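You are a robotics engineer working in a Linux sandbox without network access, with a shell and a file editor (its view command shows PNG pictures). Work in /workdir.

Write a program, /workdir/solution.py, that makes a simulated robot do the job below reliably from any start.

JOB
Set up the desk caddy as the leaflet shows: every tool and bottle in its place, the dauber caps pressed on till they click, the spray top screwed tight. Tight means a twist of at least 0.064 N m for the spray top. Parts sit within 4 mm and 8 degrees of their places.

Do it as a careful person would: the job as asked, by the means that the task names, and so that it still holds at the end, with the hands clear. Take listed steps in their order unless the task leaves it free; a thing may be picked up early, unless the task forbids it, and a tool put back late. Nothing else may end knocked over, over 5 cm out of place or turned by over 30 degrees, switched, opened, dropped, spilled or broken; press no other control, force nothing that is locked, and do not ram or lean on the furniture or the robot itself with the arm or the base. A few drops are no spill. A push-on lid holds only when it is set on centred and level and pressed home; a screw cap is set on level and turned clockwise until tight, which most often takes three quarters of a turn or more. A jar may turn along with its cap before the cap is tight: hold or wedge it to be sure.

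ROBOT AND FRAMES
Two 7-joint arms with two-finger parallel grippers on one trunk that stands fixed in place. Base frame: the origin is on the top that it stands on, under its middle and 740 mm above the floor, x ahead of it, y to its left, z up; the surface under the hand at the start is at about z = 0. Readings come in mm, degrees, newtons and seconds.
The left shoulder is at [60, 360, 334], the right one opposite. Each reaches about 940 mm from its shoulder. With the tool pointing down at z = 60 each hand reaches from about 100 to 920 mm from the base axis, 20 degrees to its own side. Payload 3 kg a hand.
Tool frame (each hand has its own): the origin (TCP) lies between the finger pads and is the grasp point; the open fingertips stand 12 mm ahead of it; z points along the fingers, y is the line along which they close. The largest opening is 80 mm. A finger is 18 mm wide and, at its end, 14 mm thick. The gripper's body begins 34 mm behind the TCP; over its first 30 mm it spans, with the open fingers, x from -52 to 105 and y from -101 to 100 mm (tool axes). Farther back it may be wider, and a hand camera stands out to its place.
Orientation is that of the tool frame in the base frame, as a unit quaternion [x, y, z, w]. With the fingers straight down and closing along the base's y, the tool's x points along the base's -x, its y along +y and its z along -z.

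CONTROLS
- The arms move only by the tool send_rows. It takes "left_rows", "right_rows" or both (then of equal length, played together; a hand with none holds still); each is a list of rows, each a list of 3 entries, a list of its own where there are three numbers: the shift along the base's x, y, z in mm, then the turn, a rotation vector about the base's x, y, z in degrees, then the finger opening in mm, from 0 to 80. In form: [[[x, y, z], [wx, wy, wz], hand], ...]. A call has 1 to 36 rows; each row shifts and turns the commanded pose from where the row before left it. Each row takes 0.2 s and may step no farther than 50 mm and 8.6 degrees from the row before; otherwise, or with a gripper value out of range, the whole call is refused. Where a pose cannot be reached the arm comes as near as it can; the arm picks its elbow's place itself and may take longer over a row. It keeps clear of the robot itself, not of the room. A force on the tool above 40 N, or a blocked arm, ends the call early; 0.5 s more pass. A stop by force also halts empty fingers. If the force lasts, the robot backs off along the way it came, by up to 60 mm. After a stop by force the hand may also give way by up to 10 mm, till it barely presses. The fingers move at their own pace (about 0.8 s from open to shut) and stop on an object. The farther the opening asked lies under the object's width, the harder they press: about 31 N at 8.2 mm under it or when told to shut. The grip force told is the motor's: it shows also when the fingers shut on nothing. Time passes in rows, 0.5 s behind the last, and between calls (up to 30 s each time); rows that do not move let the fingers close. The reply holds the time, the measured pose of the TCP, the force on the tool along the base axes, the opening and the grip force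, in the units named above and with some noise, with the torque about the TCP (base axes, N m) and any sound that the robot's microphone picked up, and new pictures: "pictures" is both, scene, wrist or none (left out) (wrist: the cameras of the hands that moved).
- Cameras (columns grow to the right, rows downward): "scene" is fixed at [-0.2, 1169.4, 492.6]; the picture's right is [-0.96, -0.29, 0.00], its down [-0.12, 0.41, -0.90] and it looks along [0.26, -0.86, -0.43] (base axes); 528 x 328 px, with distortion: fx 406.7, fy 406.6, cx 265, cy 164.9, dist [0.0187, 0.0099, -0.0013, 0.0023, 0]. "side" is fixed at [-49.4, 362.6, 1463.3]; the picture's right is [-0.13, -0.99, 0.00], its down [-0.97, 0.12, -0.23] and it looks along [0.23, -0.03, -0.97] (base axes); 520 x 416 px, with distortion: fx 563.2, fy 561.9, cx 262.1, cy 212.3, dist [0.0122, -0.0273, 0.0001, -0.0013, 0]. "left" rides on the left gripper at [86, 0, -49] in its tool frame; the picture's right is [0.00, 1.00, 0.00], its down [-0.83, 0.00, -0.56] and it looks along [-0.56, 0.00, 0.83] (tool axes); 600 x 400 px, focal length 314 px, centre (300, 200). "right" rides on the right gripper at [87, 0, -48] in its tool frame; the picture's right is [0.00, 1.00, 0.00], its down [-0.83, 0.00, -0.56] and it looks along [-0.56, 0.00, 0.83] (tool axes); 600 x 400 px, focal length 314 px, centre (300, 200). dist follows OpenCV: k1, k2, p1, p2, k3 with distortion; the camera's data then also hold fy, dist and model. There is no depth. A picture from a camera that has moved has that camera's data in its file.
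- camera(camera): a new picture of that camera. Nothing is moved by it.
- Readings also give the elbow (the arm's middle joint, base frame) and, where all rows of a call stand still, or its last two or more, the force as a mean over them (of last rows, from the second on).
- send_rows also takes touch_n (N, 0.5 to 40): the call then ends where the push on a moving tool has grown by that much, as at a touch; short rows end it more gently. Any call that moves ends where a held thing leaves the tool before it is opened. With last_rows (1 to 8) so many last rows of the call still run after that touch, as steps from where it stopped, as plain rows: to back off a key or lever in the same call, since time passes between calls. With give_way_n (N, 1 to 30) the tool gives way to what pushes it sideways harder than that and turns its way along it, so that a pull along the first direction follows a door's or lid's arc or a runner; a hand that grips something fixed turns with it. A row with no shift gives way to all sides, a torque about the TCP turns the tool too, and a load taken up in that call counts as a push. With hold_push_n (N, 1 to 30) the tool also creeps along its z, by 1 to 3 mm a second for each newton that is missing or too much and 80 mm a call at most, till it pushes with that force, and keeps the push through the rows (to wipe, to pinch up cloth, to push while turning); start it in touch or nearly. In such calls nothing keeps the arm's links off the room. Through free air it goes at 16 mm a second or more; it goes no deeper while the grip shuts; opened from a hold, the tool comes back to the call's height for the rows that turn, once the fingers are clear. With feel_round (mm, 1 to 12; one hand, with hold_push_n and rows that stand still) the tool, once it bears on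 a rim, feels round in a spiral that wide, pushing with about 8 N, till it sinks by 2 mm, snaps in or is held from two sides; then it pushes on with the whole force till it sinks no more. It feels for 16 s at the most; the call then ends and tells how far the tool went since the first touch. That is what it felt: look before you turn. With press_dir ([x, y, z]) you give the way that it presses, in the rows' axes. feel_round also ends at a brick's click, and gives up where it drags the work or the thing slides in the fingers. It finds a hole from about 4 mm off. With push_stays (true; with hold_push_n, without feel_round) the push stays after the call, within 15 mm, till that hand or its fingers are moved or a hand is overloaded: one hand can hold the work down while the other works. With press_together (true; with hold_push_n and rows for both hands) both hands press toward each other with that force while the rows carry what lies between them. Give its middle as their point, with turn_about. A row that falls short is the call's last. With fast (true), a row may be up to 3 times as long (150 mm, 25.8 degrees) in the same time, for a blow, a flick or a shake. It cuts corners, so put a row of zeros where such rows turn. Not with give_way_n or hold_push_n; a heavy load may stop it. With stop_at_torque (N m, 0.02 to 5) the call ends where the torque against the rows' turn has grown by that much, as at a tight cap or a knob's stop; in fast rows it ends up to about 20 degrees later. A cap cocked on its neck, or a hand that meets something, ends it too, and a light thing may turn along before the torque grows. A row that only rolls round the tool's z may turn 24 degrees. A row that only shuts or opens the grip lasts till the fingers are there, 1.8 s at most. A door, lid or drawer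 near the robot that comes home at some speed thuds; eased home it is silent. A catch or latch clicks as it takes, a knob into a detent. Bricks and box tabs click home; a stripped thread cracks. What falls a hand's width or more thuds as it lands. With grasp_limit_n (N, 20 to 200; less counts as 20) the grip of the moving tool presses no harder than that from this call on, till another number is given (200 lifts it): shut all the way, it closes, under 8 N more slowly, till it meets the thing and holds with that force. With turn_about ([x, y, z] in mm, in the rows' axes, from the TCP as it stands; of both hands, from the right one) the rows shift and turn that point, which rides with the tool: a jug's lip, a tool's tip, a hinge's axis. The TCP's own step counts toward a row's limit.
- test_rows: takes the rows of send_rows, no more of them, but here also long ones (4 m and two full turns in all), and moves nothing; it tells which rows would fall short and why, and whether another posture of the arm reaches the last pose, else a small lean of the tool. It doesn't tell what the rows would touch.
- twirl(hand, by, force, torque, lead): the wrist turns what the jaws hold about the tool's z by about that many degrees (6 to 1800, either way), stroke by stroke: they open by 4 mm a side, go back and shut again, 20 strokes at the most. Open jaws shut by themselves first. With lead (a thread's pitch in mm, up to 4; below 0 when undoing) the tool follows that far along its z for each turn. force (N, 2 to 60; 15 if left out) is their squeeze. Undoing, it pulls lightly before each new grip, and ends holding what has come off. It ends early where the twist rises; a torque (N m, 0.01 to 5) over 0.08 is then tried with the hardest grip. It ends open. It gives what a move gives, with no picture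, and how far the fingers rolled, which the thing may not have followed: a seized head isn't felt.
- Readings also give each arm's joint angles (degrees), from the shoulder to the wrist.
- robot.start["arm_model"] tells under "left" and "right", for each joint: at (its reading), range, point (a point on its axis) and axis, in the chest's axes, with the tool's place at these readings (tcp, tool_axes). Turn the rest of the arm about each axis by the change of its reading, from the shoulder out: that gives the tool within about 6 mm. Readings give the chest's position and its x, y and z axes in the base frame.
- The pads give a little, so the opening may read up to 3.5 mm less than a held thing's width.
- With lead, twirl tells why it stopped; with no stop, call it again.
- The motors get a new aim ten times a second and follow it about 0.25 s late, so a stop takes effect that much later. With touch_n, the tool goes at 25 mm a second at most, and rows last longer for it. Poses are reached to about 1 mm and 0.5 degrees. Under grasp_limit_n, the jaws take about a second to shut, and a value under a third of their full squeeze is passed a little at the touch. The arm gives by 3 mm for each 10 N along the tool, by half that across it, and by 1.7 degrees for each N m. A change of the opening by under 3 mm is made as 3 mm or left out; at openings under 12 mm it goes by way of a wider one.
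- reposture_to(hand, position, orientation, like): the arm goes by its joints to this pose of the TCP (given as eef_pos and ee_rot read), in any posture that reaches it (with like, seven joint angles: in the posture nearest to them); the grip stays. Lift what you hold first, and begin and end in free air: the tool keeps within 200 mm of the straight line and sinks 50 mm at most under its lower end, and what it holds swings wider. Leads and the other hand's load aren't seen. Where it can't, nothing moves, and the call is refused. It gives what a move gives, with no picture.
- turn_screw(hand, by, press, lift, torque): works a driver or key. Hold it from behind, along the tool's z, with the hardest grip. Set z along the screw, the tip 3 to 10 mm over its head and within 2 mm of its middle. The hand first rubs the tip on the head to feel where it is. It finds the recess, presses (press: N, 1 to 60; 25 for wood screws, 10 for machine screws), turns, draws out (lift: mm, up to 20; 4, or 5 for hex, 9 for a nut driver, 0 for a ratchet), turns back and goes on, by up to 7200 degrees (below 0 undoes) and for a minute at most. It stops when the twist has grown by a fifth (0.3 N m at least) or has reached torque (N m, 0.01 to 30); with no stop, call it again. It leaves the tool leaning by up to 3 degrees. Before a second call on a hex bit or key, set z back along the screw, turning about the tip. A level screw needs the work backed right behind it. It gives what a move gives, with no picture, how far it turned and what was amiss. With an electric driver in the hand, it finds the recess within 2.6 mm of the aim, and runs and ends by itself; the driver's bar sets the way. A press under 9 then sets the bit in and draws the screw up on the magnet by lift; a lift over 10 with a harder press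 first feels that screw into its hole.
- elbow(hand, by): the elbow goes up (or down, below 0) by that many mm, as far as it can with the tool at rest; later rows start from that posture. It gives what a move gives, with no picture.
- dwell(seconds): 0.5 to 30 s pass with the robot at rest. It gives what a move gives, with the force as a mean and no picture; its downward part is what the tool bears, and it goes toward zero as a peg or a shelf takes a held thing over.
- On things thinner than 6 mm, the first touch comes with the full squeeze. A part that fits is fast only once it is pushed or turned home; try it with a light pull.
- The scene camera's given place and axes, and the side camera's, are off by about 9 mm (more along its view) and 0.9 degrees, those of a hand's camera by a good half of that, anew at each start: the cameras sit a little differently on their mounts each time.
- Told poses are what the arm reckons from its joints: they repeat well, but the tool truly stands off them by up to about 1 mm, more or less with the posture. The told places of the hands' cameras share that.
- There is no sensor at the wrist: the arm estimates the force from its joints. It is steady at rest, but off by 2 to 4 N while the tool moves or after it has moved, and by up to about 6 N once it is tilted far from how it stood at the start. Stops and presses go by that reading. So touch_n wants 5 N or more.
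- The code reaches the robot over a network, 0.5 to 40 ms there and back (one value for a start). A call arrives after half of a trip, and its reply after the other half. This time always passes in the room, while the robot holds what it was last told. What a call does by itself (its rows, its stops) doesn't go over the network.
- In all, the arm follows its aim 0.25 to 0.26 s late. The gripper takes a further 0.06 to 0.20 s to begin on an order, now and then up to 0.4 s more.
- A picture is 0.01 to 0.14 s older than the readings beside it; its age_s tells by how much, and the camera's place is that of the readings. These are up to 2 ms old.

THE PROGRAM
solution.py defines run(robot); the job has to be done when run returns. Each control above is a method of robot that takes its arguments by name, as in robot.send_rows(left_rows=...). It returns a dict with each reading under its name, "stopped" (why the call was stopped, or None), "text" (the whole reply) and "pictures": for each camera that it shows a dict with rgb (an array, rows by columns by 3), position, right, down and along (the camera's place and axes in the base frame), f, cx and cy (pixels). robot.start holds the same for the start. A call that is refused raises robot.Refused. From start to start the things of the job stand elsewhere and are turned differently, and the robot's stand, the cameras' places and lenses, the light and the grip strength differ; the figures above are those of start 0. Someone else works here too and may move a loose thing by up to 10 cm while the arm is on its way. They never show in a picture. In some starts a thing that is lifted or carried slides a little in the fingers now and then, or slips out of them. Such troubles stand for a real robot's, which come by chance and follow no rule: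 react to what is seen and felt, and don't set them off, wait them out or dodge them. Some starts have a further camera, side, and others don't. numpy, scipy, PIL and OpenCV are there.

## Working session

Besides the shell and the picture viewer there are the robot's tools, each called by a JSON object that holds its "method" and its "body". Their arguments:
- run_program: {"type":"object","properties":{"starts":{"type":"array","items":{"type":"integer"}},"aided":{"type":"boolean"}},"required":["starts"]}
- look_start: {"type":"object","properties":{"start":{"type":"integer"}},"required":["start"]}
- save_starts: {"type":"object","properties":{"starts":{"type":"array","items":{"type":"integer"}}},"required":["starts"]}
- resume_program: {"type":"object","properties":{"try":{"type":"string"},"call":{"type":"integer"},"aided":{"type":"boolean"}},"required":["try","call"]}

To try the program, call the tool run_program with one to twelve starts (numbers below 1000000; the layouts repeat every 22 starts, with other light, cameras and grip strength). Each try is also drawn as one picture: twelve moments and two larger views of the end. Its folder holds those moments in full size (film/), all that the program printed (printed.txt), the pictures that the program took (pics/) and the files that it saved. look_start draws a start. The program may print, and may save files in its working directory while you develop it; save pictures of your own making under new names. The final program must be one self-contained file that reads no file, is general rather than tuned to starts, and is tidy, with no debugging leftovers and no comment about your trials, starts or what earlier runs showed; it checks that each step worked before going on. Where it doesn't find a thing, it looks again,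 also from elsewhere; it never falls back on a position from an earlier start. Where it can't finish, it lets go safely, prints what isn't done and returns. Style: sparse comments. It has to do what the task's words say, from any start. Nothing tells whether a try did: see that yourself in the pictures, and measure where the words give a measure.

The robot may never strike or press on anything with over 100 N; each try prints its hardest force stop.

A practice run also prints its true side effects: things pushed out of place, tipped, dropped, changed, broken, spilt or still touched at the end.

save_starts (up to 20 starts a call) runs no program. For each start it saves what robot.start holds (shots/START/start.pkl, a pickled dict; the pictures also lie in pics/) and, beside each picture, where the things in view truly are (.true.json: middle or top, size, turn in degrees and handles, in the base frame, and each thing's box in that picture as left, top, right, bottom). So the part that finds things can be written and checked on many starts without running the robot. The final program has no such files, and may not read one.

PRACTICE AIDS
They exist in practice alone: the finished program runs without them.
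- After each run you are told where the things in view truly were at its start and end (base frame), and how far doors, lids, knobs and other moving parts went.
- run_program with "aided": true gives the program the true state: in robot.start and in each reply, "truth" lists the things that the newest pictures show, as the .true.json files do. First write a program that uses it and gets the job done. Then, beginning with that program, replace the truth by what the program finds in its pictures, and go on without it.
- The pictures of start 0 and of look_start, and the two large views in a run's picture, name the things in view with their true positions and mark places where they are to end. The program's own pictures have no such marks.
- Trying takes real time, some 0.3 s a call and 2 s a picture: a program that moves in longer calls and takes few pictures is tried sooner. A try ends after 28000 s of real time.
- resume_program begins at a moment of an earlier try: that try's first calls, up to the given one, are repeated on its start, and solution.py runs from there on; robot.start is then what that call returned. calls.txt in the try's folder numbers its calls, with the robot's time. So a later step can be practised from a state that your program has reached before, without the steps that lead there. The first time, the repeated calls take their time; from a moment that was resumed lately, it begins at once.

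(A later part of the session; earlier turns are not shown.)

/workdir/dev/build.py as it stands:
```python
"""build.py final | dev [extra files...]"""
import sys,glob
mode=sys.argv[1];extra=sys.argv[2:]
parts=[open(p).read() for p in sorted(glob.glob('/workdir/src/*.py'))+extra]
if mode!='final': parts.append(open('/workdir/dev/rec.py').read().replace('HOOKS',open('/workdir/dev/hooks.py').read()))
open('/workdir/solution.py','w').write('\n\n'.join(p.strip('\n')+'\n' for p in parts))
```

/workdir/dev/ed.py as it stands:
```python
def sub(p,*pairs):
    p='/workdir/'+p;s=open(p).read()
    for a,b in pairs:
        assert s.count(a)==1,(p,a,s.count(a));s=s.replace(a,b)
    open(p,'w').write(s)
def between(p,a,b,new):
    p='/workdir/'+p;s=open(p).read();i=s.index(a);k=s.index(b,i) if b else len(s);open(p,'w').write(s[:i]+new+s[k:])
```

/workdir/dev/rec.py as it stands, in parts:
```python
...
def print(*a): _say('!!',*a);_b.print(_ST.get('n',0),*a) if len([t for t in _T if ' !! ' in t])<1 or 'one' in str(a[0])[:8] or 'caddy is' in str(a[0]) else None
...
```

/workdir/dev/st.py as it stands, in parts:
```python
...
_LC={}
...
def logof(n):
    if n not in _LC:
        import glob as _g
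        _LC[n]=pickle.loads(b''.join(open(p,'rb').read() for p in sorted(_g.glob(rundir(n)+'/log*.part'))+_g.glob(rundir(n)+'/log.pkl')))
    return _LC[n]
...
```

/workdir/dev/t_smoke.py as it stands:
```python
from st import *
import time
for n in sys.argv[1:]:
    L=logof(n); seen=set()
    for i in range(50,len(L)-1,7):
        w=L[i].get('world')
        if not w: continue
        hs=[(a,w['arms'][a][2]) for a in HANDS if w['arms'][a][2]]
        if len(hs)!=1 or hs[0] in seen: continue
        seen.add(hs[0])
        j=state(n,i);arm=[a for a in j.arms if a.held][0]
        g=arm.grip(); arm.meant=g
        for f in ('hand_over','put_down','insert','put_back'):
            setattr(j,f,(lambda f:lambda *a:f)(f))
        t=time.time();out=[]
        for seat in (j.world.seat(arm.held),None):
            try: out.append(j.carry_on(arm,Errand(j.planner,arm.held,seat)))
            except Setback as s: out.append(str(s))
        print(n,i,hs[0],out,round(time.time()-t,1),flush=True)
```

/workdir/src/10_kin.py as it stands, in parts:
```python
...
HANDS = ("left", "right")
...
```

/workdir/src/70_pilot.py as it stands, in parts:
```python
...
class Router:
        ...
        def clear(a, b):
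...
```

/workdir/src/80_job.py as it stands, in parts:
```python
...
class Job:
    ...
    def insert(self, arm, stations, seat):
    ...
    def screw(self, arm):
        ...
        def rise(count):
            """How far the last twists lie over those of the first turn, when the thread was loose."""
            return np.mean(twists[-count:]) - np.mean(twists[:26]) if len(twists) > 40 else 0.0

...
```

View /workdir/view/a.png

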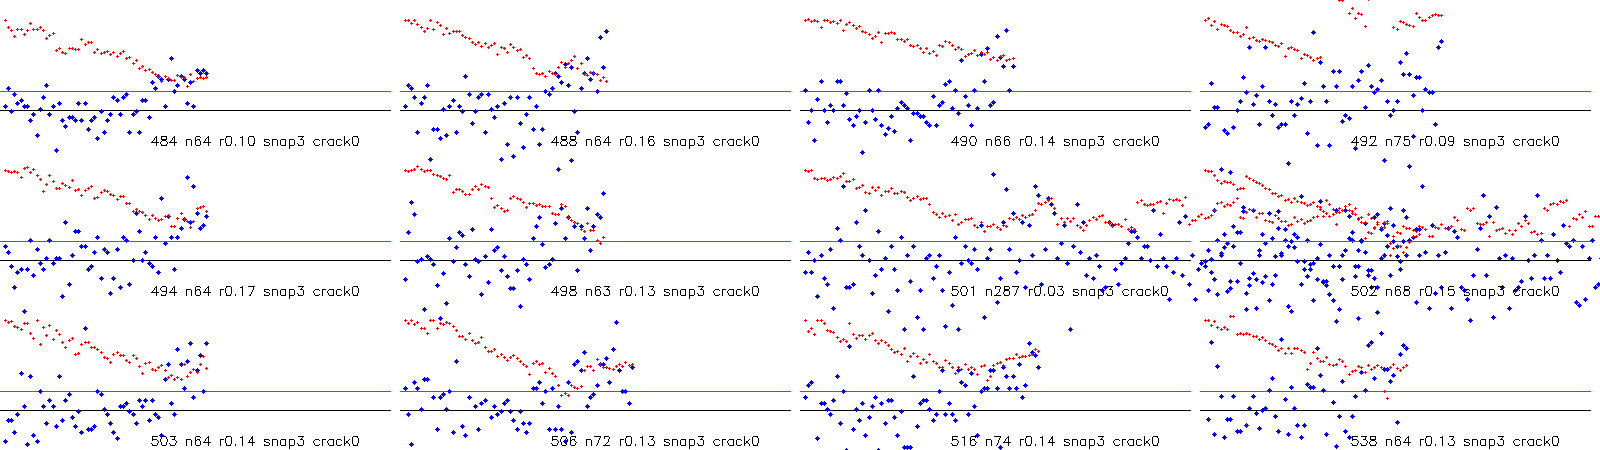

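```bash
cd /workdir/dev && cat > t_tw3.py <<'E'
from st import *
import st
out={}
for r in sorted(glob.glob('../runs/04[89]_start*')+glob.glob('../runs/05[01]_start*')):
    n=os.path.basename(r)
    try: L=logof(n)
    except Exception as e: continue
    out[n]=[(x[h+'_wrist_torque'][2],x[h+'_eef_pos'][2]+0.3*x[h+'_contact_force'][2]) for x in L[1:] for h in HANDS if x['call'][0]=='send_rows' and 'turn_about' in x['call'][1] and h+'_rows' in x['call'][1] and h+'_wrist_torque' in x]
    st._LC.clear()
pickle.dump(out,open('twists.pkl','wb'))
T=[np.array(v)[:,0] for v in out.values() if len(v)>55]
print(len(T));A=np.array([t[:56]-t[:26].mean() for t in T]);print(A.reshape(len(T),14,4).mean((0,2)).round(3))
print('base',np.round([t[:40].mean() for t in T],2))
for n,v in out.items():
    t=np.array(v)[:,0]
    print(n[-3:],len(t),'%.3f %.3f'%(t[-16:].mean()-t[:26].mean(),t[-16:].mean()-t[:40].mean()),end=' | ')
E
OMP_NUM_THREADS=1 python t_tw3.py
```

```text
46
[ 0.  -0.  -0.   0.  -0.  -0.  -0.   0.  -0.  -0.   0.   0.   0.1  0.1]
base [ 0.   0.3  0.   0.1  0.  -0.1 -0.1  0.2 -0.1 -0.  -0.   0.1 -0.1  0.1 -0.1 -0.1 -0.  -0.1 -0.1 -0.   0.  -0.  -0.1 -0.   0.1  0.1  0.1 -0.1  0.1 -0.   0.  -0.2  0.1  0.1  0.1  0.1  0.1  0.  -0.1
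  0.1  0.1 -0.1  0.1  0.1 -0.1  0.1]
```

```bash
cd /workdir && python - <<'E'
import sys; sys.path.insert(0,'dev')
from ed import sub
sub('src/80_job.py',
('''"""How far the last twists lie over those of the first turn, when the thread was loose."""
            return np.mean(twists[-count:]) - np.mean(twists[:26]) if len(twists) > 40 else 0.0''',
'''"""How far the last twists lie over the first ones, when the thread was loose."""
            return np.mean(twists[-count:]) - np.mean(twists[:40]) if len(twists) > 46 else 0.0'''))
E
cd dev && OMP_NUM_THREADS=1 timeout 500 python t_smoke.py 2>&1 | tail -5; cd .. && python dev/build.py dev && python -c "import ast;ast.parse(open('solution.py').read())"
```

```text
(no output)
```

{"method": "run_program", "body": {"starts": [542,545,546,547,550,560,564,567,568,569,572,582]}}

```text
start 542: the program ran to its end; ended at 1617 s after 896 calls; force stops 0; side effects: none; picture: runs/052_start542/film.png
truly, at the start (base frame, mm): desk caddy middle [313.0, 327.0, 15.0], turned -89.0 degrees; spotted cup middle [520.0, 654.0, 39.0], turned -123.0 degrees; dome brush middle [424.0, 39.0, 28.0], turned -85.0 degrees; caddy divider middle [441.0, 180.0, 44.0], turned -99.0 degrees; pocket ruler middle [254.0, 640.0, 16.0], turned 171.0 degrees; paper creaser middle [343.0, 635.0, 17.0], turned 171.0 degrees; black dauber middle [506.0, -19.0, 39.0], turned 178.0 degrees; teal dauber middle [454.0, 388.0, 39.0], turned 74.0 degrees; pink dauber middle [224.0, 23.0, 39.0], turned 102.0 degrees; spritz bottle middle [86.0, 136.0, 40.0], turned -17.0 degrees; mini mister middle [269.0, -43.0, 41.0], turned 163.0 degrees; stamp scrubber middle [180.0, 208.0, 31.0], turned 60.0 degrees; mop brush middle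 [209.0, 640.0, 20.0], turned 170.0 degrees; glue pen middle [301.0, 646.0, 20.0], turned 171.0 degrees; detail brush middle [386.0, 620.0, 19.0], turned 171.0 degrees; dauber cap middle [214.0, 130.0, 10.0], turned 2.0 degrees
truly, at the end (base frame, mm): desk caddy middle [314.0, 329.0, 15.0], turned -89.0 degrees; spotted cup middle [349.0, 433.0, 45.0], turned -89.0 degrees; dome brush middle [271.0, 435.0, 34.0], turned -54.0 degrees; caddy divider middle [314.0, 349.0, 46.0], turned -179.0 degrees; pocket ruler middle [253.0, 380.0, 81.0], turned -89.0 degrees; paper creaser middle [290.0, 381.0, 71.0], turned -89.0 degrees; black dauber middle [357.0, 314.0, 45.0], turned -92.0 degrees; teal dauber middle [358.0, 264.0, 45.0], turned 93.0 degrees; pink dauber middle [357.0, 213.0, 45.0], turned 62.0 degrees; spritz bottle middle [274.0, 313.0, 46.0], turned 107.0 degrees; mini mister middle [276.0, 263.0, 47.0], turned 29.0 degrees; stamp scrubber middle [276.0, 212.0, 37.0], turned 16.0 degrees; mop brush middle [361.0, 412.0, 94.0], turned 84.0 degrees; glue pen middle [337.0, 412.0, 73.0], turned 149.0 degrees; detail brush middle [349.0, 435.0, 85.0], turned 129.0 degrees; dauber cap middle [357.0, 314.0, 80.0], turned 2.0 degrees
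896 The caddy is set up.

start 545: the program ran to its end; ended at 1881 s after 1070 calls; force stops 1, the hardest at 54 N; side effects: none; picture: runs/052_start545/film.png
truly, at the start (base frame, mm): desk caddy middle [308.0, 330.0, 15.0], turned -90.0 degrees; spotted cup middle [444.0, 444.0, 39.0], turned -73.0 degrees; dome brush middle [138.0, 132.0, 28.0], turned -6.0 degrees; caddy divider middle [429.0, 259.0, 44.0], turned -87.0 degrees; pocket ruler middle [180.0, 658.0, 16.0], turned 150.0 degrees; paper creaser middle [262.0, 624.0, 17.0], turned 150.0 degrees; black dauber middle [318.0, 127.0, 39.0], turned -56.0 degrees; teal dauber middle [171.0, 202.0, 39.0], turned -159.0 degrees; pink dauber middle [201.0, -16.0, 39.0], turned 158.0 degrees; spritz bottle middle [85.0, -13.0, 40.0], turned -100.0 degrees; mini mister middle [259.0, 47.0, 41.0], turned -68.0 degrees; stamp scrubber middle [224.0, -78.0, 31.0], turned -161.0 degrees; mop brush middle [138.0, 675.0, 20.0], turned 150.0 degrees; glue pen middle [227.0, 648.0, 20.0], turned 150.0 degrees; detail brush middle [298.0, 595.0, 19.0], turned 150.0 degrees; dauber cap middle [181.0, 276.0, 10.0], turned -30.0 degrees
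truly, at the end (base frame, mm): desk caddy middle [285.0, 334.0, 15.0], turned -95.0 degrees; spotted cup middle [331.0, 434.0, 45.0], turned -97.0 degrees; dome brush middle [252.0, 446.0, 34.0], turned 123.0 degrees; caddy divider middle [287.0, 355.0, 46.0], turned -5.0 degrees; pocket ruler middle [230.0, 392.0, 81.0], turned -95.0 degrees; paper creaser middle [266.0, 388.0, 71.0], turned -95.0 degrees; black dauber middle [325.0, 315.0, 45.0], turned 119.0 degrees; teal dauber middle [321.0, 265.0, 45.0], turned 164.0 degrees; pink dauber middle [315.0, 216.0, 45.0], turned 156.0 degrees; spritz bottle middle [244.0, 322.0, 46.0], turned -45.0 degrees; mini mister middle [239.0, 273.0, 47.0], turned 168.0 degrees; stamp scrubber middle [233.0, 223.0, 37.0], turned -47.0 degrees; mop brush middle [341.0, 412.0, 94.0], turned 80.0 degrees; glue pen middle [317.0, 415.0, 73.0], turned 143.0 degrees; detail brush middle [332.0, 437.0, 85.0], turned 110.0 degrees; dauber cap middle [181.0, 276.0, 10.0], turned -30.0 degrees
1070 Not done: second cap

start 546: the program ran to its end; ended at 1622 s after 953 calls; force stops 0; side effects: none; picture: runs/052_start546/film.png
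truly, at the start (base frame, mm): desk caddy middle [304.0, 313.0, 15.0], turned -87.0 degrees; spotted cup middle [539.0, 633.0, 39.0], turned -136.0 degrees; dome brush middle [539.0, 26.0, 28.0], turned 30.0 degrees; caddy divider middle [451.0, 279.0, 44.0], turned -92.0 degrees; pocket ruler middle [235.0, 579.0, 16.0], turned 170.0 degrees; paper creaser middle [323.0, 574.0, 17.0], turned 170.0 degrees; black dauber middle [388.0, 45.0, 39.0], turned 94.0 degrees; teal dauber middle [122.0, 118.0, 39.0], turned 105.0 degrees; pink dauber middle [321.0, 79.0, 39.0], turned -37.0 degrees; spritz bottle middle [257.0, 34.0, 40.0], turned 39.0 degrees; mini mister middle [537.0, -53.0, 41.0], turned -94.0 degrees; stamp scrubber middle [331.0, -51.0, 31.0], turned 176.0 degrees; mop brush middle [189.0, 580.0, 20.0], turned 170.0 degrees; glue pen middle [281.0, 585.0, 20.0], turned 170.0 degrees; detail brush middle [366.0, 559.0, 19.0], turned 170.0 degrees; dauber cap middle [454.0, 119.0, 10.0], turned -12.0 degrees
truly, at the end (base frame, mm): desk caddy middle [305.0, 314.0, 15.0], turned -86.0 degrees; spotted cup middle [334.0, 419.0, 45.0], turned -86.0 degrees; dome brush middle [255.0, 419.0, 34.0], turned -101.0 degrees; caddy divider middle [303.0, 334.0, 46.0], turned -176.0 degrees; pocket ruler middle [241.0, 363.0, 81.0], turned -86.0 degrees; paper creaser middle [278.0, 365.0, 71.0], turned -87.0 degrees; black dauber middle [348.0, 300.0, 45.0], turned -163.0 degrees; teal dauber middle [351.0, 252.0, 45.0], turned 93.0 degrees; pink dauber middle [353.0, 202.0, 45.0], turned -36.0 degrees; spritz bottle middle [266.0, 297.0, 46.0], turned -22.0 degrees; mini mister middle [268.0, 247.0, 47.0], turned -91.0 degrees; stamp scrubber middle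 [273.0, 196.0, 37.0], turned -16.0 degrees; mop brush middle [348.0, 399.0, 94.0], turned -74.0 degrees; glue pen middle [323.0, 398.0, 73.0], turned 81.0 degrees; detail brush middle [334.0, 421.0, 85.0], turned 105.0 degrees; dauber cap middle [348.0, 300.0, 80.0], turned 51.0 degrees
953 The caddy is set up.

start 547: the program ran to its end; ended at 1741 s after 926 calls; force stops 0; side effects: none; picture: runs/052_start547/film.png
truly, at the start (base frame, mm): desk caddy middle [316.0, 442.0, 15.0], turned -85.0 degrees; spotted cup middle [471.0, 539.0, 39.0], turned 3.0 degrees; dome brush middle [489.0, 221.0, 28.0], turned -89.0 degrees; caddy divider middle [459.0, 385.0, 44.0], turned -92.0 degrees; pocket ruler middle [225.0, 726.0, 16.0], turned 171.0 degrees; paper creaser middle [313.0, 723.0, 17.0], turned 171.0 degrees; black dauber middle [272.0, 61.0, 39.0], turned 46.0 degrees; teal dauber middle [325.0, 140.0, 39.0], turned 111.0 degrees; pink dauber middle [436.0, 129.0, 39.0], turned 134.0 degrees; spritz bottle middle [288.0, 252.0, 40.0], turned 27.0 degrees; mini mister middle [610.0, 157.0, 41.0], turned -51.0 degrees; stamp scrubber middle [639.0, 269.0, 31.0], turned -1.0 degrees; mop brush middle [179.0, 725.0, 20.0], turned 171.0 degrees; glue pen middle [271.0, 733.0, 20.0], turned 171.0 degrees; detail brush middle [357.0, 708.0, 19.0], turned 171.0 degrees; dauber cap middle [160.0, 243.0, 10.0], turned -12.0 degrees
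truly, at the end (base frame, mm): desk caddy middle [317.0, 442.0, 15.0], turned -85.0 degrees; spotted cup middle [344.0, 548.0, 45.0], turned -85.0 degrees; dome brush middle [265.0, 545.0, 34.0], turned 65.0 degrees; caddy divider middle [315.0, 462.0, 46.0], turned 5.0 degrees; pocket ruler middle [252.0, 489.0, 81.0], turned -86.0 degrees; paper creaser middle [289.0, 492.0, 71.0], turned -85.0 degrees; black dauber middle [359.0, 429.0, 45.0], turned 83.0 degrees; teal dauber middle [364.0, 380.0, 45.0], turned 156.0 degrees; pink dauber middle [368.0, 331.0, 45.0], turned 155.0 degrees; spritz bottle middle [279.0, 423.0, 46.0], turned -55.0 degrees; mini mister middle [283.0, 373.0, 47.0], turned 45.0 degrees; stamp scrubber middle [287.0, 324.0, 37.0], turned 49.0 degrees; mop brush middle [359.0, 529.0, 94.0], turned 56.0 degrees; glue pen middle [334.0, 528.0, 73.0], turned -174.0 degrees; detail brush middle [345.0, 551.0, 85.0], turned 118.0 degrees; dauber cap middle [364.0, 380.0, 80.0], turned -28.0 degrees
926 The caddy is set up.

start 550: the program did not end by itself; ended at 1440 s after 842 calls; force stops 1, the hardest at 44 N; side effects: caddy creaser is still touched; picture: runs/052_start550/film.png
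truly, at the start (base frame, mm): desk caddy middle [320.0, 344.0, 15.0], turned -91.0 degrees; spotted cup middle [456.0, 462.0, 39.0], turned -85.0 degrees; dome brush middle [184.0, 210.0, 28.0], turned -17.0 degrees; caddy divider middle [444.0, 296.0, 44.0], turned -86.0 degrees; pocket ruler middle [256.0, 636.0, 16.0], turned 176.0 degrees; paper creaser middle [345.0, 639.0, 17.0], turned 176.0 degrees; black dauber middle [443.0, -27.0, 39.0], turned 28.0 degrees; teal dauber middle [500.0, 126.0, 39.0], turned -143.0 degrees; pink dauber middle [519.0, 32.0, 39.0], turned -134.0 degrees; spritz bottle middle [530.0, -115.0, 40.0], turned -2.0 degrees; mini mister middle [437.0, 168.0, 41.0], turned -65.0 degrees; stamp scrubber middle [340.0, 137.0, 31.0], turned 5.0 degrees; mop brush middle [211.0, 632.0, 20.0], turned 176.0 degrees; glue pen middle [302.0, 646.0, 20.0], turned 176.0 degrees; detail brush middle [389.0, 629.0, 19.0], turned 176.0 degrees; dauber cap middle [159.0, 444.0, 10.0], turned 11.0 degrees
truly, at the end (base frame, mm): desk caddy middle [319.0, 348.0, 15.0], turned -92.0 degrees; spotted cup middle [358.0, 451.0, 45.0], turned -91.0 degrees; dome brush middle [280.0, 457.0, 34.0], turned 160.0 degrees; caddy divider middle [320.0, 368.0, 46.0], turned 178.0 degrees; pocket ruler middle [255.0, 636.0, 16.0], turned 176.0 degrees; paper creaser middle [378.0, -80.0, 242.0], turned -154.0 degrees; black dauber middle [361.0, 331.0, 45.0], turned 93.0 degrees; teal dauber middle [359.0, 281.0, 45.0], turned -46.0 degrees; pink dauber middle [355.0, 231.0, 45.0], turned -133.0 degrees; spritz bottle middle [278.0, 333.0, 46.0], turned -98.0 degrees; mini mister middle [276.0, 284.0, 47.0], turned -83.0 degrees; stamp scrubber middle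 [275.0, 233.0, 37.0], turned -43.0 degrees; mop brush middle [371.0, 430.0, 94.0], turned 76.0 degrees; glue pen middle [345.0, 430.0, 73.0], turned 89.0 degrees; detail brush middle [358.0, 454.0, 85.0], turned 144.0 degrees; dauber cap middle [355.0, 231.0, 80.0], turned -2.0 degrees

start 560: the program ran to its end; ended at 1872 s after 1080 calls; force stops 0; side effects: none; picture: runs/052_start560/film.png
truly, at the start (base frame, mm): desk caddy middle [254.0, 280.0, 15.0], turned -90.0 degrees; spotted cup middle [395.0, 358.0, 39.0], turned -67.0 degrees; dome brush middle [21.0, 97.0, 28.0], turned -47.0 degrees; caddy divider middle [371.0, 220.0, 44.0], turned -88.0 degrees; pocket ruler middle [214.0, 558.0, 16.0], turned -154.0 degrees; paper creaser middle [289.0, 606.0, 17.0], turned -154.0 degrees; black dauber middle [234.0, -87.0, 39.0], turned 2.0 degrees; teal dauber middle [375.0, -45.0, 39.0], turned 100.0 degrees; pink dauber middle [122.0, 228.0, 39.0], turned -27.0 degrees; spritz bottle middle [195.0, -23.0, 40.0], turned -86.0 degrees; mini mister middle [376.0, 10.0, 41.0], turned -154.0 degrees; stamp scrubber middle [134.0, 152.0, 31.0], turned -41.0 degrees; mop brush middle [177.0, 532.0, 20.0], turned -154.0 degrees; glue pen middle [249.0, 591.0, 20.0], turned -154.0 degrees; detail brush middle [333.0, 619.0, 19.0], turned -154.0 degrees; dauber cap middle [278.0, 94.0, 10.0], turned -6.0 degrees
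truly, at the end (base frame, mm): desk caddy middle [254.0, 282.0, 15.0], turned -91.0 degrees; spotted cup middle [292.0, 387.0, 45.0], turned -91.0 degrees; dome brush middle [212.0, 390.0, 34.0], turned -33.0 degrees; caddy divider middle [254.0, 302.0, 46.0], turned -1.0 degrees; pocket ruler middle [195.0, 335.0, 81.0], turned -90.0 degrees; paper creaser middle [230.0, 335.0, 71.0], turned -91.0 degrees; black dauber middle [297.0, 266.0, 45.0], turned -174.0 degrees; teal dauber middle [295.0, 216.0, 45.0], turned 103.0 degrees; pink dauber middle [295.0, 166.0, 45.0], turned -68.0 degrees; spritz bottle middle [214.0, 267.0, 46.0], turned -86.0 degrees; mini mister middle [214.0, 217.0, 47.0], turned -169.0 degrees; stamp scrubber middle [213.0, 166.0, 37.0], turned -72.0 degrees; mop brush middle [304.0, 365.0, 94.0], turned -54.0 degrees; glue pen middle [279.0, 367.0, 73.0], turned 92.0 degrees; detail brush middle [292.0, 390.0, 85.0], turned 128.0 degrees; dauber cap middle [295.0, 166.0, 80.0], turned -15.0 degrees
1080 The caddy is set up.

start 564: the program ran to its end; ended at 1696 s after 934 calls; force stops 0; side effects: none; picture: runs/052_start564/film.png
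truly, at the start (base frame, mm): desk caddy middle [313.0, 327.0, 15.0], turned -89.0 degrees; spotted cup middle [520.0, 654.0, 39.0], turned -123.0 degrees; dome brush middle [424.0, 39.0, 28.0], turned -85.0 degrees; caddy divider middle [441.0, 180.0, 44.0], turned -99.0 degrees; pocket ruler middle [254.0, 640.0, 16.0], turned 171.0 degrees; paper creaser middle [343.0, 635.0, 17.0], turned 171.0 degrees; black dauber middle [506.0, -19.0, 39.0], turned 178.0 degrees; teal dauber middle [454.0, 388.0, 39.0], turned 74.0 degrees; pink dauber middle [224.0, 23.0, 39.0], turned 102.0 degrees; spritz bottle middle [86.0, 136.0, 40.0], turned -17.0 degrees; mini mister middle [269.0, -43.0, 41.0], turned 163.0 degrees; stamp scrubber middle [180.0, 208.0, 31.0], turned 60.0 degrees; mop brush middle [209.0, 640.0, 20.0], turned 170.0 degrees; glue pen middle [301.0, 646.0, 20.0], turned 171.0 degrees; detail brush middle [386.0, 620.0, 19.0], turned 171.0 degrees; dauber cap middle [214.0, 130.0, 10.0], turned 2.0 degrees
truly, at the end (base frame, mm): desk caddy middle [315.0, 329.0, 15.0], turned -89.0 degrees; spotted cup middle [350.0, 434.0, 45.0], turned -87.0 degrees; dome brush middle [271.0, 435.0, 34.0], turned -129.0 degrees; caddy divider middle [315.0, 349.0, 46.0], turned -179.0 degrees; pocket ruler middle [254.0, 380.0, 81.0], turned -89.0 degrees; paper creaser middle [290.0, 380.0, 71.0], turned -89.0 degrees; black dauber middle [358.0, 315.0, 45.0], turned -93.0 degrees; teal dauber middle [359.0, 264.0, 45.0], turned 91.0 degrees; pink dauber middle [359.0, 215.0, 45.0], turned 74.0 degrees; spritz bottle middle [276.0, 312.0, 46.0], turned 104.0 degrees; mini mister middle [276.0, 262.0, 47.0], turned 29.0 degrees; stamp scrubber middle [278.0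, 212.0, 37.0], turned 31.0 degrees; mop brush middle [364.0, 414.0, 94.0], turned 48.0 degrees; glue pen middle [339.0, 413.0, 73.0], turned 94.0 degrees; detail brush middle [350.0, 436.0, 85.0], turned 144.0 degrees; dauber cap middle [358.0, 315.0, 80.0], turned -12.0 degrees
934 The caddy is set up.

start 567: the program ran to its end; ended at 1835 s after 992 calls; force stops 0; side effects: none; picture: runs/052_start567/film.png
truly, at the start (base frame, mm): desk caddy middle [308.0, 330.0, 15.0], turned -90.0 degrees; spotted cup middle [445.0, 444.0, 39.0], turned -73.0 degrees; dome brush middle [138.0, 132.0, 28.0], turned -6.0 degrees; caddy divider middle [429.0, 259.0, 44.0], turned -87.0 degrees; pocket ruler middle [181.0, 658.0, 16.0], turned 150.0 degrees; paper creaser middle [262.0, 624.0, 17.0], turned 150.0 degrees; black dauber middle [318.0, 127.0, 39.0], turned -56.0 degrees; teal dauber middle [171.0, 202.0, 39.0], turned -159.0 degrees; pink dauber middle [201.0, -16.0, 39.0], turned 158.0 degrees; spritz bottle middle [85.0, -13.0, 40.0], turned -100.0 degrees; mini mister middle [260.0, 47.0, 41.0], turned -68.0 degrees; stamp scrubber middle [224.0, -78.0, 31.0], turned -161.0 degrees; mop brush middle [138.0, 674.0, 20.0], turned 150.0 degrees; glue pen middle [227.0, 648.0, 20.0], turned 150.0 degrees; detail brush middle [298.0, 595.0, 19.0], turned 150.0 degrees; dauber cap middle [181.0, 276.0, 10.0], turned -30.0 degrees
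truly, at the end (base frame, mm): desk caddy middle [307.0, 332.0, 15.0], turned -90.0 degrees; spotted cup middle [344.0, 434.0, 45.0], turned -92.0 degrees; dome brush middle [264.0, 440.0, 34.0], turned -6.0 degrees; caddy divider middle [307.0, 352.0, 46.0], turned -1.0 degrees; pocket ruler middle [247.0, 384.0, 81.0], turned -91.0 degrees; paper creaser middle [284.0, 385.0, 71.0], turned -90.0 degrees; black dauber middle [349.0, 317.0, 45.0], turned -176.0 degrees; teal dauber middle [349.0, 267.0, 45.0], turned 173.0 degrees; pink dauber middle [348.0, 216.0, 45.0], turned 169.0 degrees; spritz bottle middle [268.0, 316.0, 46.0], turned -45.0 degrees; mini mister middle [267.0, 267.0, 47.0], turned -68.0 degrees; stamp scrubber middle [267.0, 217.0, 37.0], turned -13.0 degrees; mop brush middle [357.0, 413.0, 94.0], turned 72.0 degrees; glue pen middle [331.0, 414.0, 73.0], turned 164.0 degrees; detail brush middle [345.0, 436.0, 85.0], turned 126.0 degrees; dauber cap middle [349.0, 267.0, 80.0], turned -90.0 degrees
992 The caddy is set up.

start 568: the program ran to its end; ended at 1869 s after 1041 calls; force stops 0; side effects: none; picture: runs/052_start568/film.png
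truly, at the start (base frame, mm): desk caddy middle [304.0, 313.0, 15.0], turned -87.0 degrees; spotted cup middle [539.0, 633.0, 39.0], turned -136.0 degrees; dome brush middle [539.0, 26.0, 28.0], turned 30.0 degrees; caddy divider middle [451.0, 279.0, 44.0], turned -92.0 degrees; pocket ruler middle [234.0, 579.0, 16.0], turned 170.0 degrees; paper creaser middle [323.0, 574.0, 17.0], turned 170.0 degrees; black dauber middle [388.0, 45.0, 39.0], turned 94.0 degrees; teal dauber middle [122.0, 118.0, 39.0], turned 105.0 degrees; pink dauber middle [321.0, 79.0, 39.0], turned -37.0 degrees; spritz bottle middle [257.0, 34.0, 40.0], turned 39.0 degrees; mini mister middle [537.0, -53.0, 41.0], turned -94.0 degrees; stamp scrubber middle [331.0, -51.0, 31.0], turned 176.0 degrees; mop brush middle [189.0, 580.0, 20.0], turned 170.0 degrees; glue pen middle [281.0, 585.0, 20.0], turned 170.0 degrees; detail brush middle [366.0, 559.0, 19.0], turned 170.0 degrees; dauber cap middle [454.0, 119.0, 10.0], turned -12.0 degrees
truly, at the end (base frame, mm): desk caddy middle [304.0, 320.0, 15.0], turned -87.0 degrees; spotted cup middle [336.0, 425.0, 45.0], turned -88.0 degrees; dome brush middle [257.0, 425.0, 34.0], turned 168.0 degrees; caddy divider middle [303.0, 340.0, 46.0], turned 3.0 degrees; pocket ruler middle [244.0, 369.0, 81.0], turned -87.0 degrees; paper creaser middle [278.0, 370.0, 71.0], turned -87.0 degrees; black dauber middle [348.0, 306.0, 45.0], turned -173.0 degrees; teal dauber middle [349.0, 255.0, 45.0], turned 51.0 degrees; pink dauber middle [352.0, 207.0, 45.0], turned -50.0 degrees; spritz bottle middle [264.0, 302.0, 46.0], turned 112.0 degrees; mini mister middle [268.0, 253.0, 47.0], turned -90.0 degrees; stamp scrubber middle [270.0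, 203.0, 37.0], turned -15.0 degrees; mop brush middle [350.0, 405.0, 94.0], turned -24.0 degrees; glue pen middle [324.0, 404.0, 73.0], turned 96.0 degrees; detail brush middle [336.0, 428.0, 85.0], turned 107.0 degrees; dauber cap middle [348.0, 306.0, 80.0], turned -120.0 degrees
1041 The caddy is set up.

start 569: the program ran to its end; ended at 1702 s after 960 calls; force stops 0; side effects: none; picture: runs/052_start569/film.png
truly, at the start (base frame, mm): desk caddy middle [316.0, 442.0, 15.0], turned -85.0 degrees; spotted cup middle [470.0, 539.0, 39.0], turned 3.0 degrees; dome brush middle [489.0, 221.0, 28.0], turned -89.0 degrees; caddy divider middle [459.0, 385.0, 44.0], turned -91.0 degrees; pocket ruler middle [224.0, 726.0, 16.0], turned 171.0 degrees; paper creaser middle [313.0, 723.0, 17.0], turned 171.0 degrees; black dauber middle [272.0, 61.0, 39.0], turned 46.0 degrees; teal dauber middle [325.0, 140.0, 39.0], turned 111.0 degrees; pink dauber middle [436.0, 129.0, 39.0], turned 134.0 degrees; spritz bottle middle [288.0, 252.0, 40.0], turned 27.0 degrees; mini mister middle [610.0, 157.0, 41.0], turned -51.0 degrees; stamp scrubber middle [639.0, 269.0, 31.0], turned -1.0 degrees; mop brush middle [179.0, 725.0, 20.0], turned 171.0 degrees; glue pen middle [271.0, 733.0, 20.0], turned 171.0 degrees; detail brush middle [356.0, 708.0, 19.0], turned 171.0 degrees; dauber cap middle [160.0, 243.0, 10.0], turned -12.0 degrees
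truly, at the end (base frame, mm): desk caddy middle [316.0, 442.0, 15.0], turned -85.0 degrees; spotted cup middle [344.0, 550.0, 45.0], turned -85.0 degrees; dome brush middle [266.0, 546.0, 34.0], turned 5.0 degrees; caddy divider middle [315.0, 462.0, 46.0], turned 5.0 degrees; pocket ruler middle [252.0, 489.0, 81.0], turned -85.0 degrees; paper creaser middle [288.0, 492.0, 71.0], turned -85.0 degrees; black dauber middle [360.0, 430.0, 45.0], turned -129.0 degrees; teal dauber middle [363.0, 380.0, 45.0], turned 158.0 degrees; pink dauber middle [368.0, 330.0, 45.0], turned 172.0 degrees; spritz bottle middle [278.0, 423.0, 46.0], turned 143.0 degrees; mini mister middle [282.0, 374.0, 47.0], turned 45.0 degrees; stamp scrubber middle [285.0, 324.0, 37.0], turned 35.0 degrees; mop brush middle [359.0, 531.0, 94.0], turned 74.0 degrees; glue pen middle [333.0, 528.0, 73.0], turned -173.0 degrees; detail brush middle [344.0, 553.0, 85.0], turned 136.0 degrees; dauber cap middle [360.0, 430.0, 80.0], turned -99.0 degrees
960 The caddy is set up.

start 572: the program ran to its end; ended at 2312 s after 1355 calls; force stops 0; side effects: none; picture: runs/052_start572/film.png
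truly, at the start (base frame, mm): desk caddy middle [320.0, 344.0, 15.0], turned -91.0 degrees; spotted cup middle [456.0, 462.0, 39.0], turned -85.0 degrees; dome brush middle [184.0, 210.0, 28.0], turned -18.0 degrees; caddy divider middle [445.0, 296.0, 44.0], turned -86.0 degrees; pocket ruler middle [257.0, 636.0, 16.0], turned 176.0 degrees; paper creaser middle [345.0, 639.0, 17.0], turned 176.0 degrees; black dauber middle [443.0, -27.0, 39.0], turned 28.0 degrees; teal dauber middle [500.0, 125.0, 39.0], turned -143.0 degrees; pink dauber middle [519.0, 32.0, 39.0], turned -134.0 degrees; spritz bottle middle [530.0, -115.0, 40.0], turned -2.0 degrees; mini mister middle [437.0, 168.0, 41.0], turned -65.0 degrees; stamp scrubber middle [340.0, 137.0, 31.0], turned 5.0 degrees; mop brush middle [211.0, 632.0, 20.0], turned 176.0 degrees; glue pen middle [303.0, 646.0, 20.0], turned 176.0 degrees; detail brush middle [390.0, 628.0, 19.0], turned 176.0 degrees; dauber cap middle [159.0, 444.0, 10.0], turned 11.0 degrees
truly, at the end (base frame, mm): desk caddy middle [321.0, 346.0, 15.0], turned -91.0 degrees; spotted cup middle [359.0, 448.0, 45.0], turned -91.0 degrees; dome brush middle [280.0, 456.0, 34.0], turned 145.0 degrees; caddy divider middle [322.0, 366.0, 46.0], turned 179.0 degrees; pocket ruler middle [263.0, 400.0, 81.0], turned -92.0 degrees; paper creaser middle [299.0, 399.0, 71.0], turned -91.0 degrees; black dauber middle [363.0, 330.0, 45.0], turned 101.0 degrees; teal dauber middle [362.0, 280.0, 45.0], turned -55.0 degrees; pink dauber middle [361.0, 229.0, 45.0], turned -130.0 degrees; spritz bottle middle [280.0, 332.0, 46.0], turned -86.0 degrees; mini mister middle [280.0, 281.0, 47.0], turned -66.0 degrees; stamp scrubber middle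 [278.0, 231.0, 37.0], turned 20.0 degrees; mop brush middle [371.0, 428.0, 94.0], turned 72.0 degrees; glue pen middle [346.0, 428.0, 73.0], turned 92.0 degrees; detail brush middle [359.0, 452.0, 85.0], turned 132.0 degrees; dauber cap middle [361.0, 229.0, 80.0], turned 42.0 degrees
1355 The caddy is set up.

start 582: the program ran to its end; ended at 1893 s after 1062 calls; force stops 2, the hardest at 40 N; side effects: none; picture: runs/052_start582/film.png
truly, at the start (base frame, mm): desk caddy middle [254.0, 280.0, 15.0], turned -90.0 degrees; spotted cup middle [395.0, 358.0, 39.0], turned -67.0 degrees; dome brush middle [21.0, 97.0, 28.0], turned -47.0 degrees; caddy divider middle [371.0, 220.0, 44.0], turned -88.0 degrees; pocket ruler middle [214.0, 558.0, 16.0], turned -154.0 degrees; paper creaser middle [289.0, 606.0, 17.0], turned -154.0 degrees; black dauber middle [234.0, -87.0, 39.0], turned 2.0 degrees; teal dauber middle [375.0, -45.0, 39.0], turned 100.0 degrees; pink dauber middle [122.0, 228.0, 39.0], turned -27.0 degrees; spritz bottle middle [195.0, -23.0, 40.0], turned -86.0 degrees; mini mister middle [376.0, 10.0, 41.0], turned -154.0 degrees; stamp scrubber middle [134.0, 152.0, 31.0], turned -41.0 degrees; mop brush middle [177.0, 532.0, 20.0], turned -154.0 degrees; glue pen middle [249.0, 591.0, 20.0], turned -154.0 degrees; detail brush middle [333.0, 619.0, 19.0], turned -154.0 degrees; dauber cap middle [278.0, 94.0, 10.0], turned -6.0 degrees
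truly, at the end (base frame, mm): desk caddy middle [257.0, 284.0, 15.0], turned -91.0 degrees; spotted cup middle [297.0, 388.0, 45.0], turned -91.0 degrees; dome brush middle [217.0, 392.0, 34.0], turned -19.0 degrees; caddy divider middle [257.0, 304.0, 46.0], turned -1.0 degrees; pocket ruler middle [198.0, 338.0, 81.0], turned -91.0 degrees; paper creaser middle [234.0, 336.0, 71.0], turned -90.0 degrees; black dauber middle [299.0, 266.0, 45.0], turned -176.0 degrees; teal dauber middle [298.0, 218.0, 45.0], turned 97.0 degrees; pink dauber middle [298.0, 167.0, 45.0], turned -73.0 degrees; spritz bottle middle [217.0, 270.0, 46.0], turned -58.0 degrees; mini mister middle [216.0, 220.0, 47.0], turned -154.0 degrees; stamp scrubber middle [214.0, 168.0, 37.0], turned -88.0 degrees; mop brush middle [310.0, 367.0, 94.0], turned -54.0 degrees; glue pen middle [283.0, 367.0, 73.0], turned 88.0 degrees; detail brush middle [297.0, 391.0, 85.0], turned 126.0 degrees; dauber cap middle [299.0, 266.0, 80.0], turned -7.0 degrees
1062 The caddy is set up.
```

```bash
cd /workdir; cat runs/052_start550/printed.txt | tail -5; ls -la runs/052_start550; tail -14 runs/052_start550/trace.txt | cut -c1-190; tail -6 runs/052_start550/calls.txt | cut -c1-220; echo; grep -n "!!" runs/052_start545/trace.txt | cut -c1-150
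```

```text
total 1892
drwxr-xr-x   4 agent agent    4096 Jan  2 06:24 .
drwxr-xr-x 248 agent agent   12288 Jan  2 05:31 ..
-rw-r--r--   1 agent agent   18879 Jan  1  1970 calls.txt
drwxr-xr-x   2 agent agent    4096 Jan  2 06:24 film
-rw-r--r--   1 agent agent 1690657 Jan  1  1970 film.png
drwxr-xr-x   2 agent agent   12288 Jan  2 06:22 pics
-rw-r--r--   1 agent agent       0 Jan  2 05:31 printed.txt
-rw-r--r--   1 agent agent  152410 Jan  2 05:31 solution.py
-rw-r--r--   1 agent agent   31606 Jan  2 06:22 trace.txt
810 t1375   aim [ -0.6   0.9 -96.1] [0.  0.2 0. ] False
811 t1379   feel False left [ 0.4 -0.2 -0.3] F[-1. -1.  0.]
812 t1383   feel True left [ 0.3 -0.1  7.9] F[ 0. -0.  0.]
814 t1386 take creaser left s60 b-90 y90 c20.8 at [349.3 703.6  16.5] y175.9 t90
816 t1398   travel left [346. 644.  45.] c0.0 q[-5, 20, -31, 151, 43, 15, -171]
817 t1399   sight creaser [-1.4 -0.   0. ] -0.1 0.90
819 t1401   feel False left [-0.1  0.   0.5] F[-1.  1.  1.]
821 t1404   hold [0. 0. 0.] [0. 0. 0.] like 0.93 own w 17.3  
821 t1404 hand_over creaser left s60 b-90 y90 -> s106 b30 y0
823 t1415   travel left [380.  58. 264.] c0.0 q[46, -13, -19, 153, 78, 55, -76]
828 t1422   travel right [ 436. -133.  316.] c0.0 q[21, -11, -4, 135, 38, 74, -176]
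831 t1426   hold [-1.3 -0.6 -0.6] [-0.   0.1 -0.1] like 0.95 wit2 w 17.3  
835 t1431   feel False left [ 0.  -0.7  0.3] F[-1. -0.  2.]
839 t1435 insert creaser right s106 b30 y0 c5.4
835 1432.8 s send_rows
836 1434.1 s send_rows
837 1435.2 s send_rows
838 1435.5 s test_rows
839 1436.2 s send_rows
840 1439.7 s reposture_to

73:127 t245 !! divider: it has shifted in the fingers
160:276 t512 !! second cap: the left hand met something
169:292 t534 !! second cap: no hand gets at it
170:292 t534 !! second cap: no hand gets at it
597:1046 t1808 !! second cap: no hand gets at it
602:1055 t1842 !! second cap: no hand gets at it
608:1070 t1881 !! Not done: second cap
```

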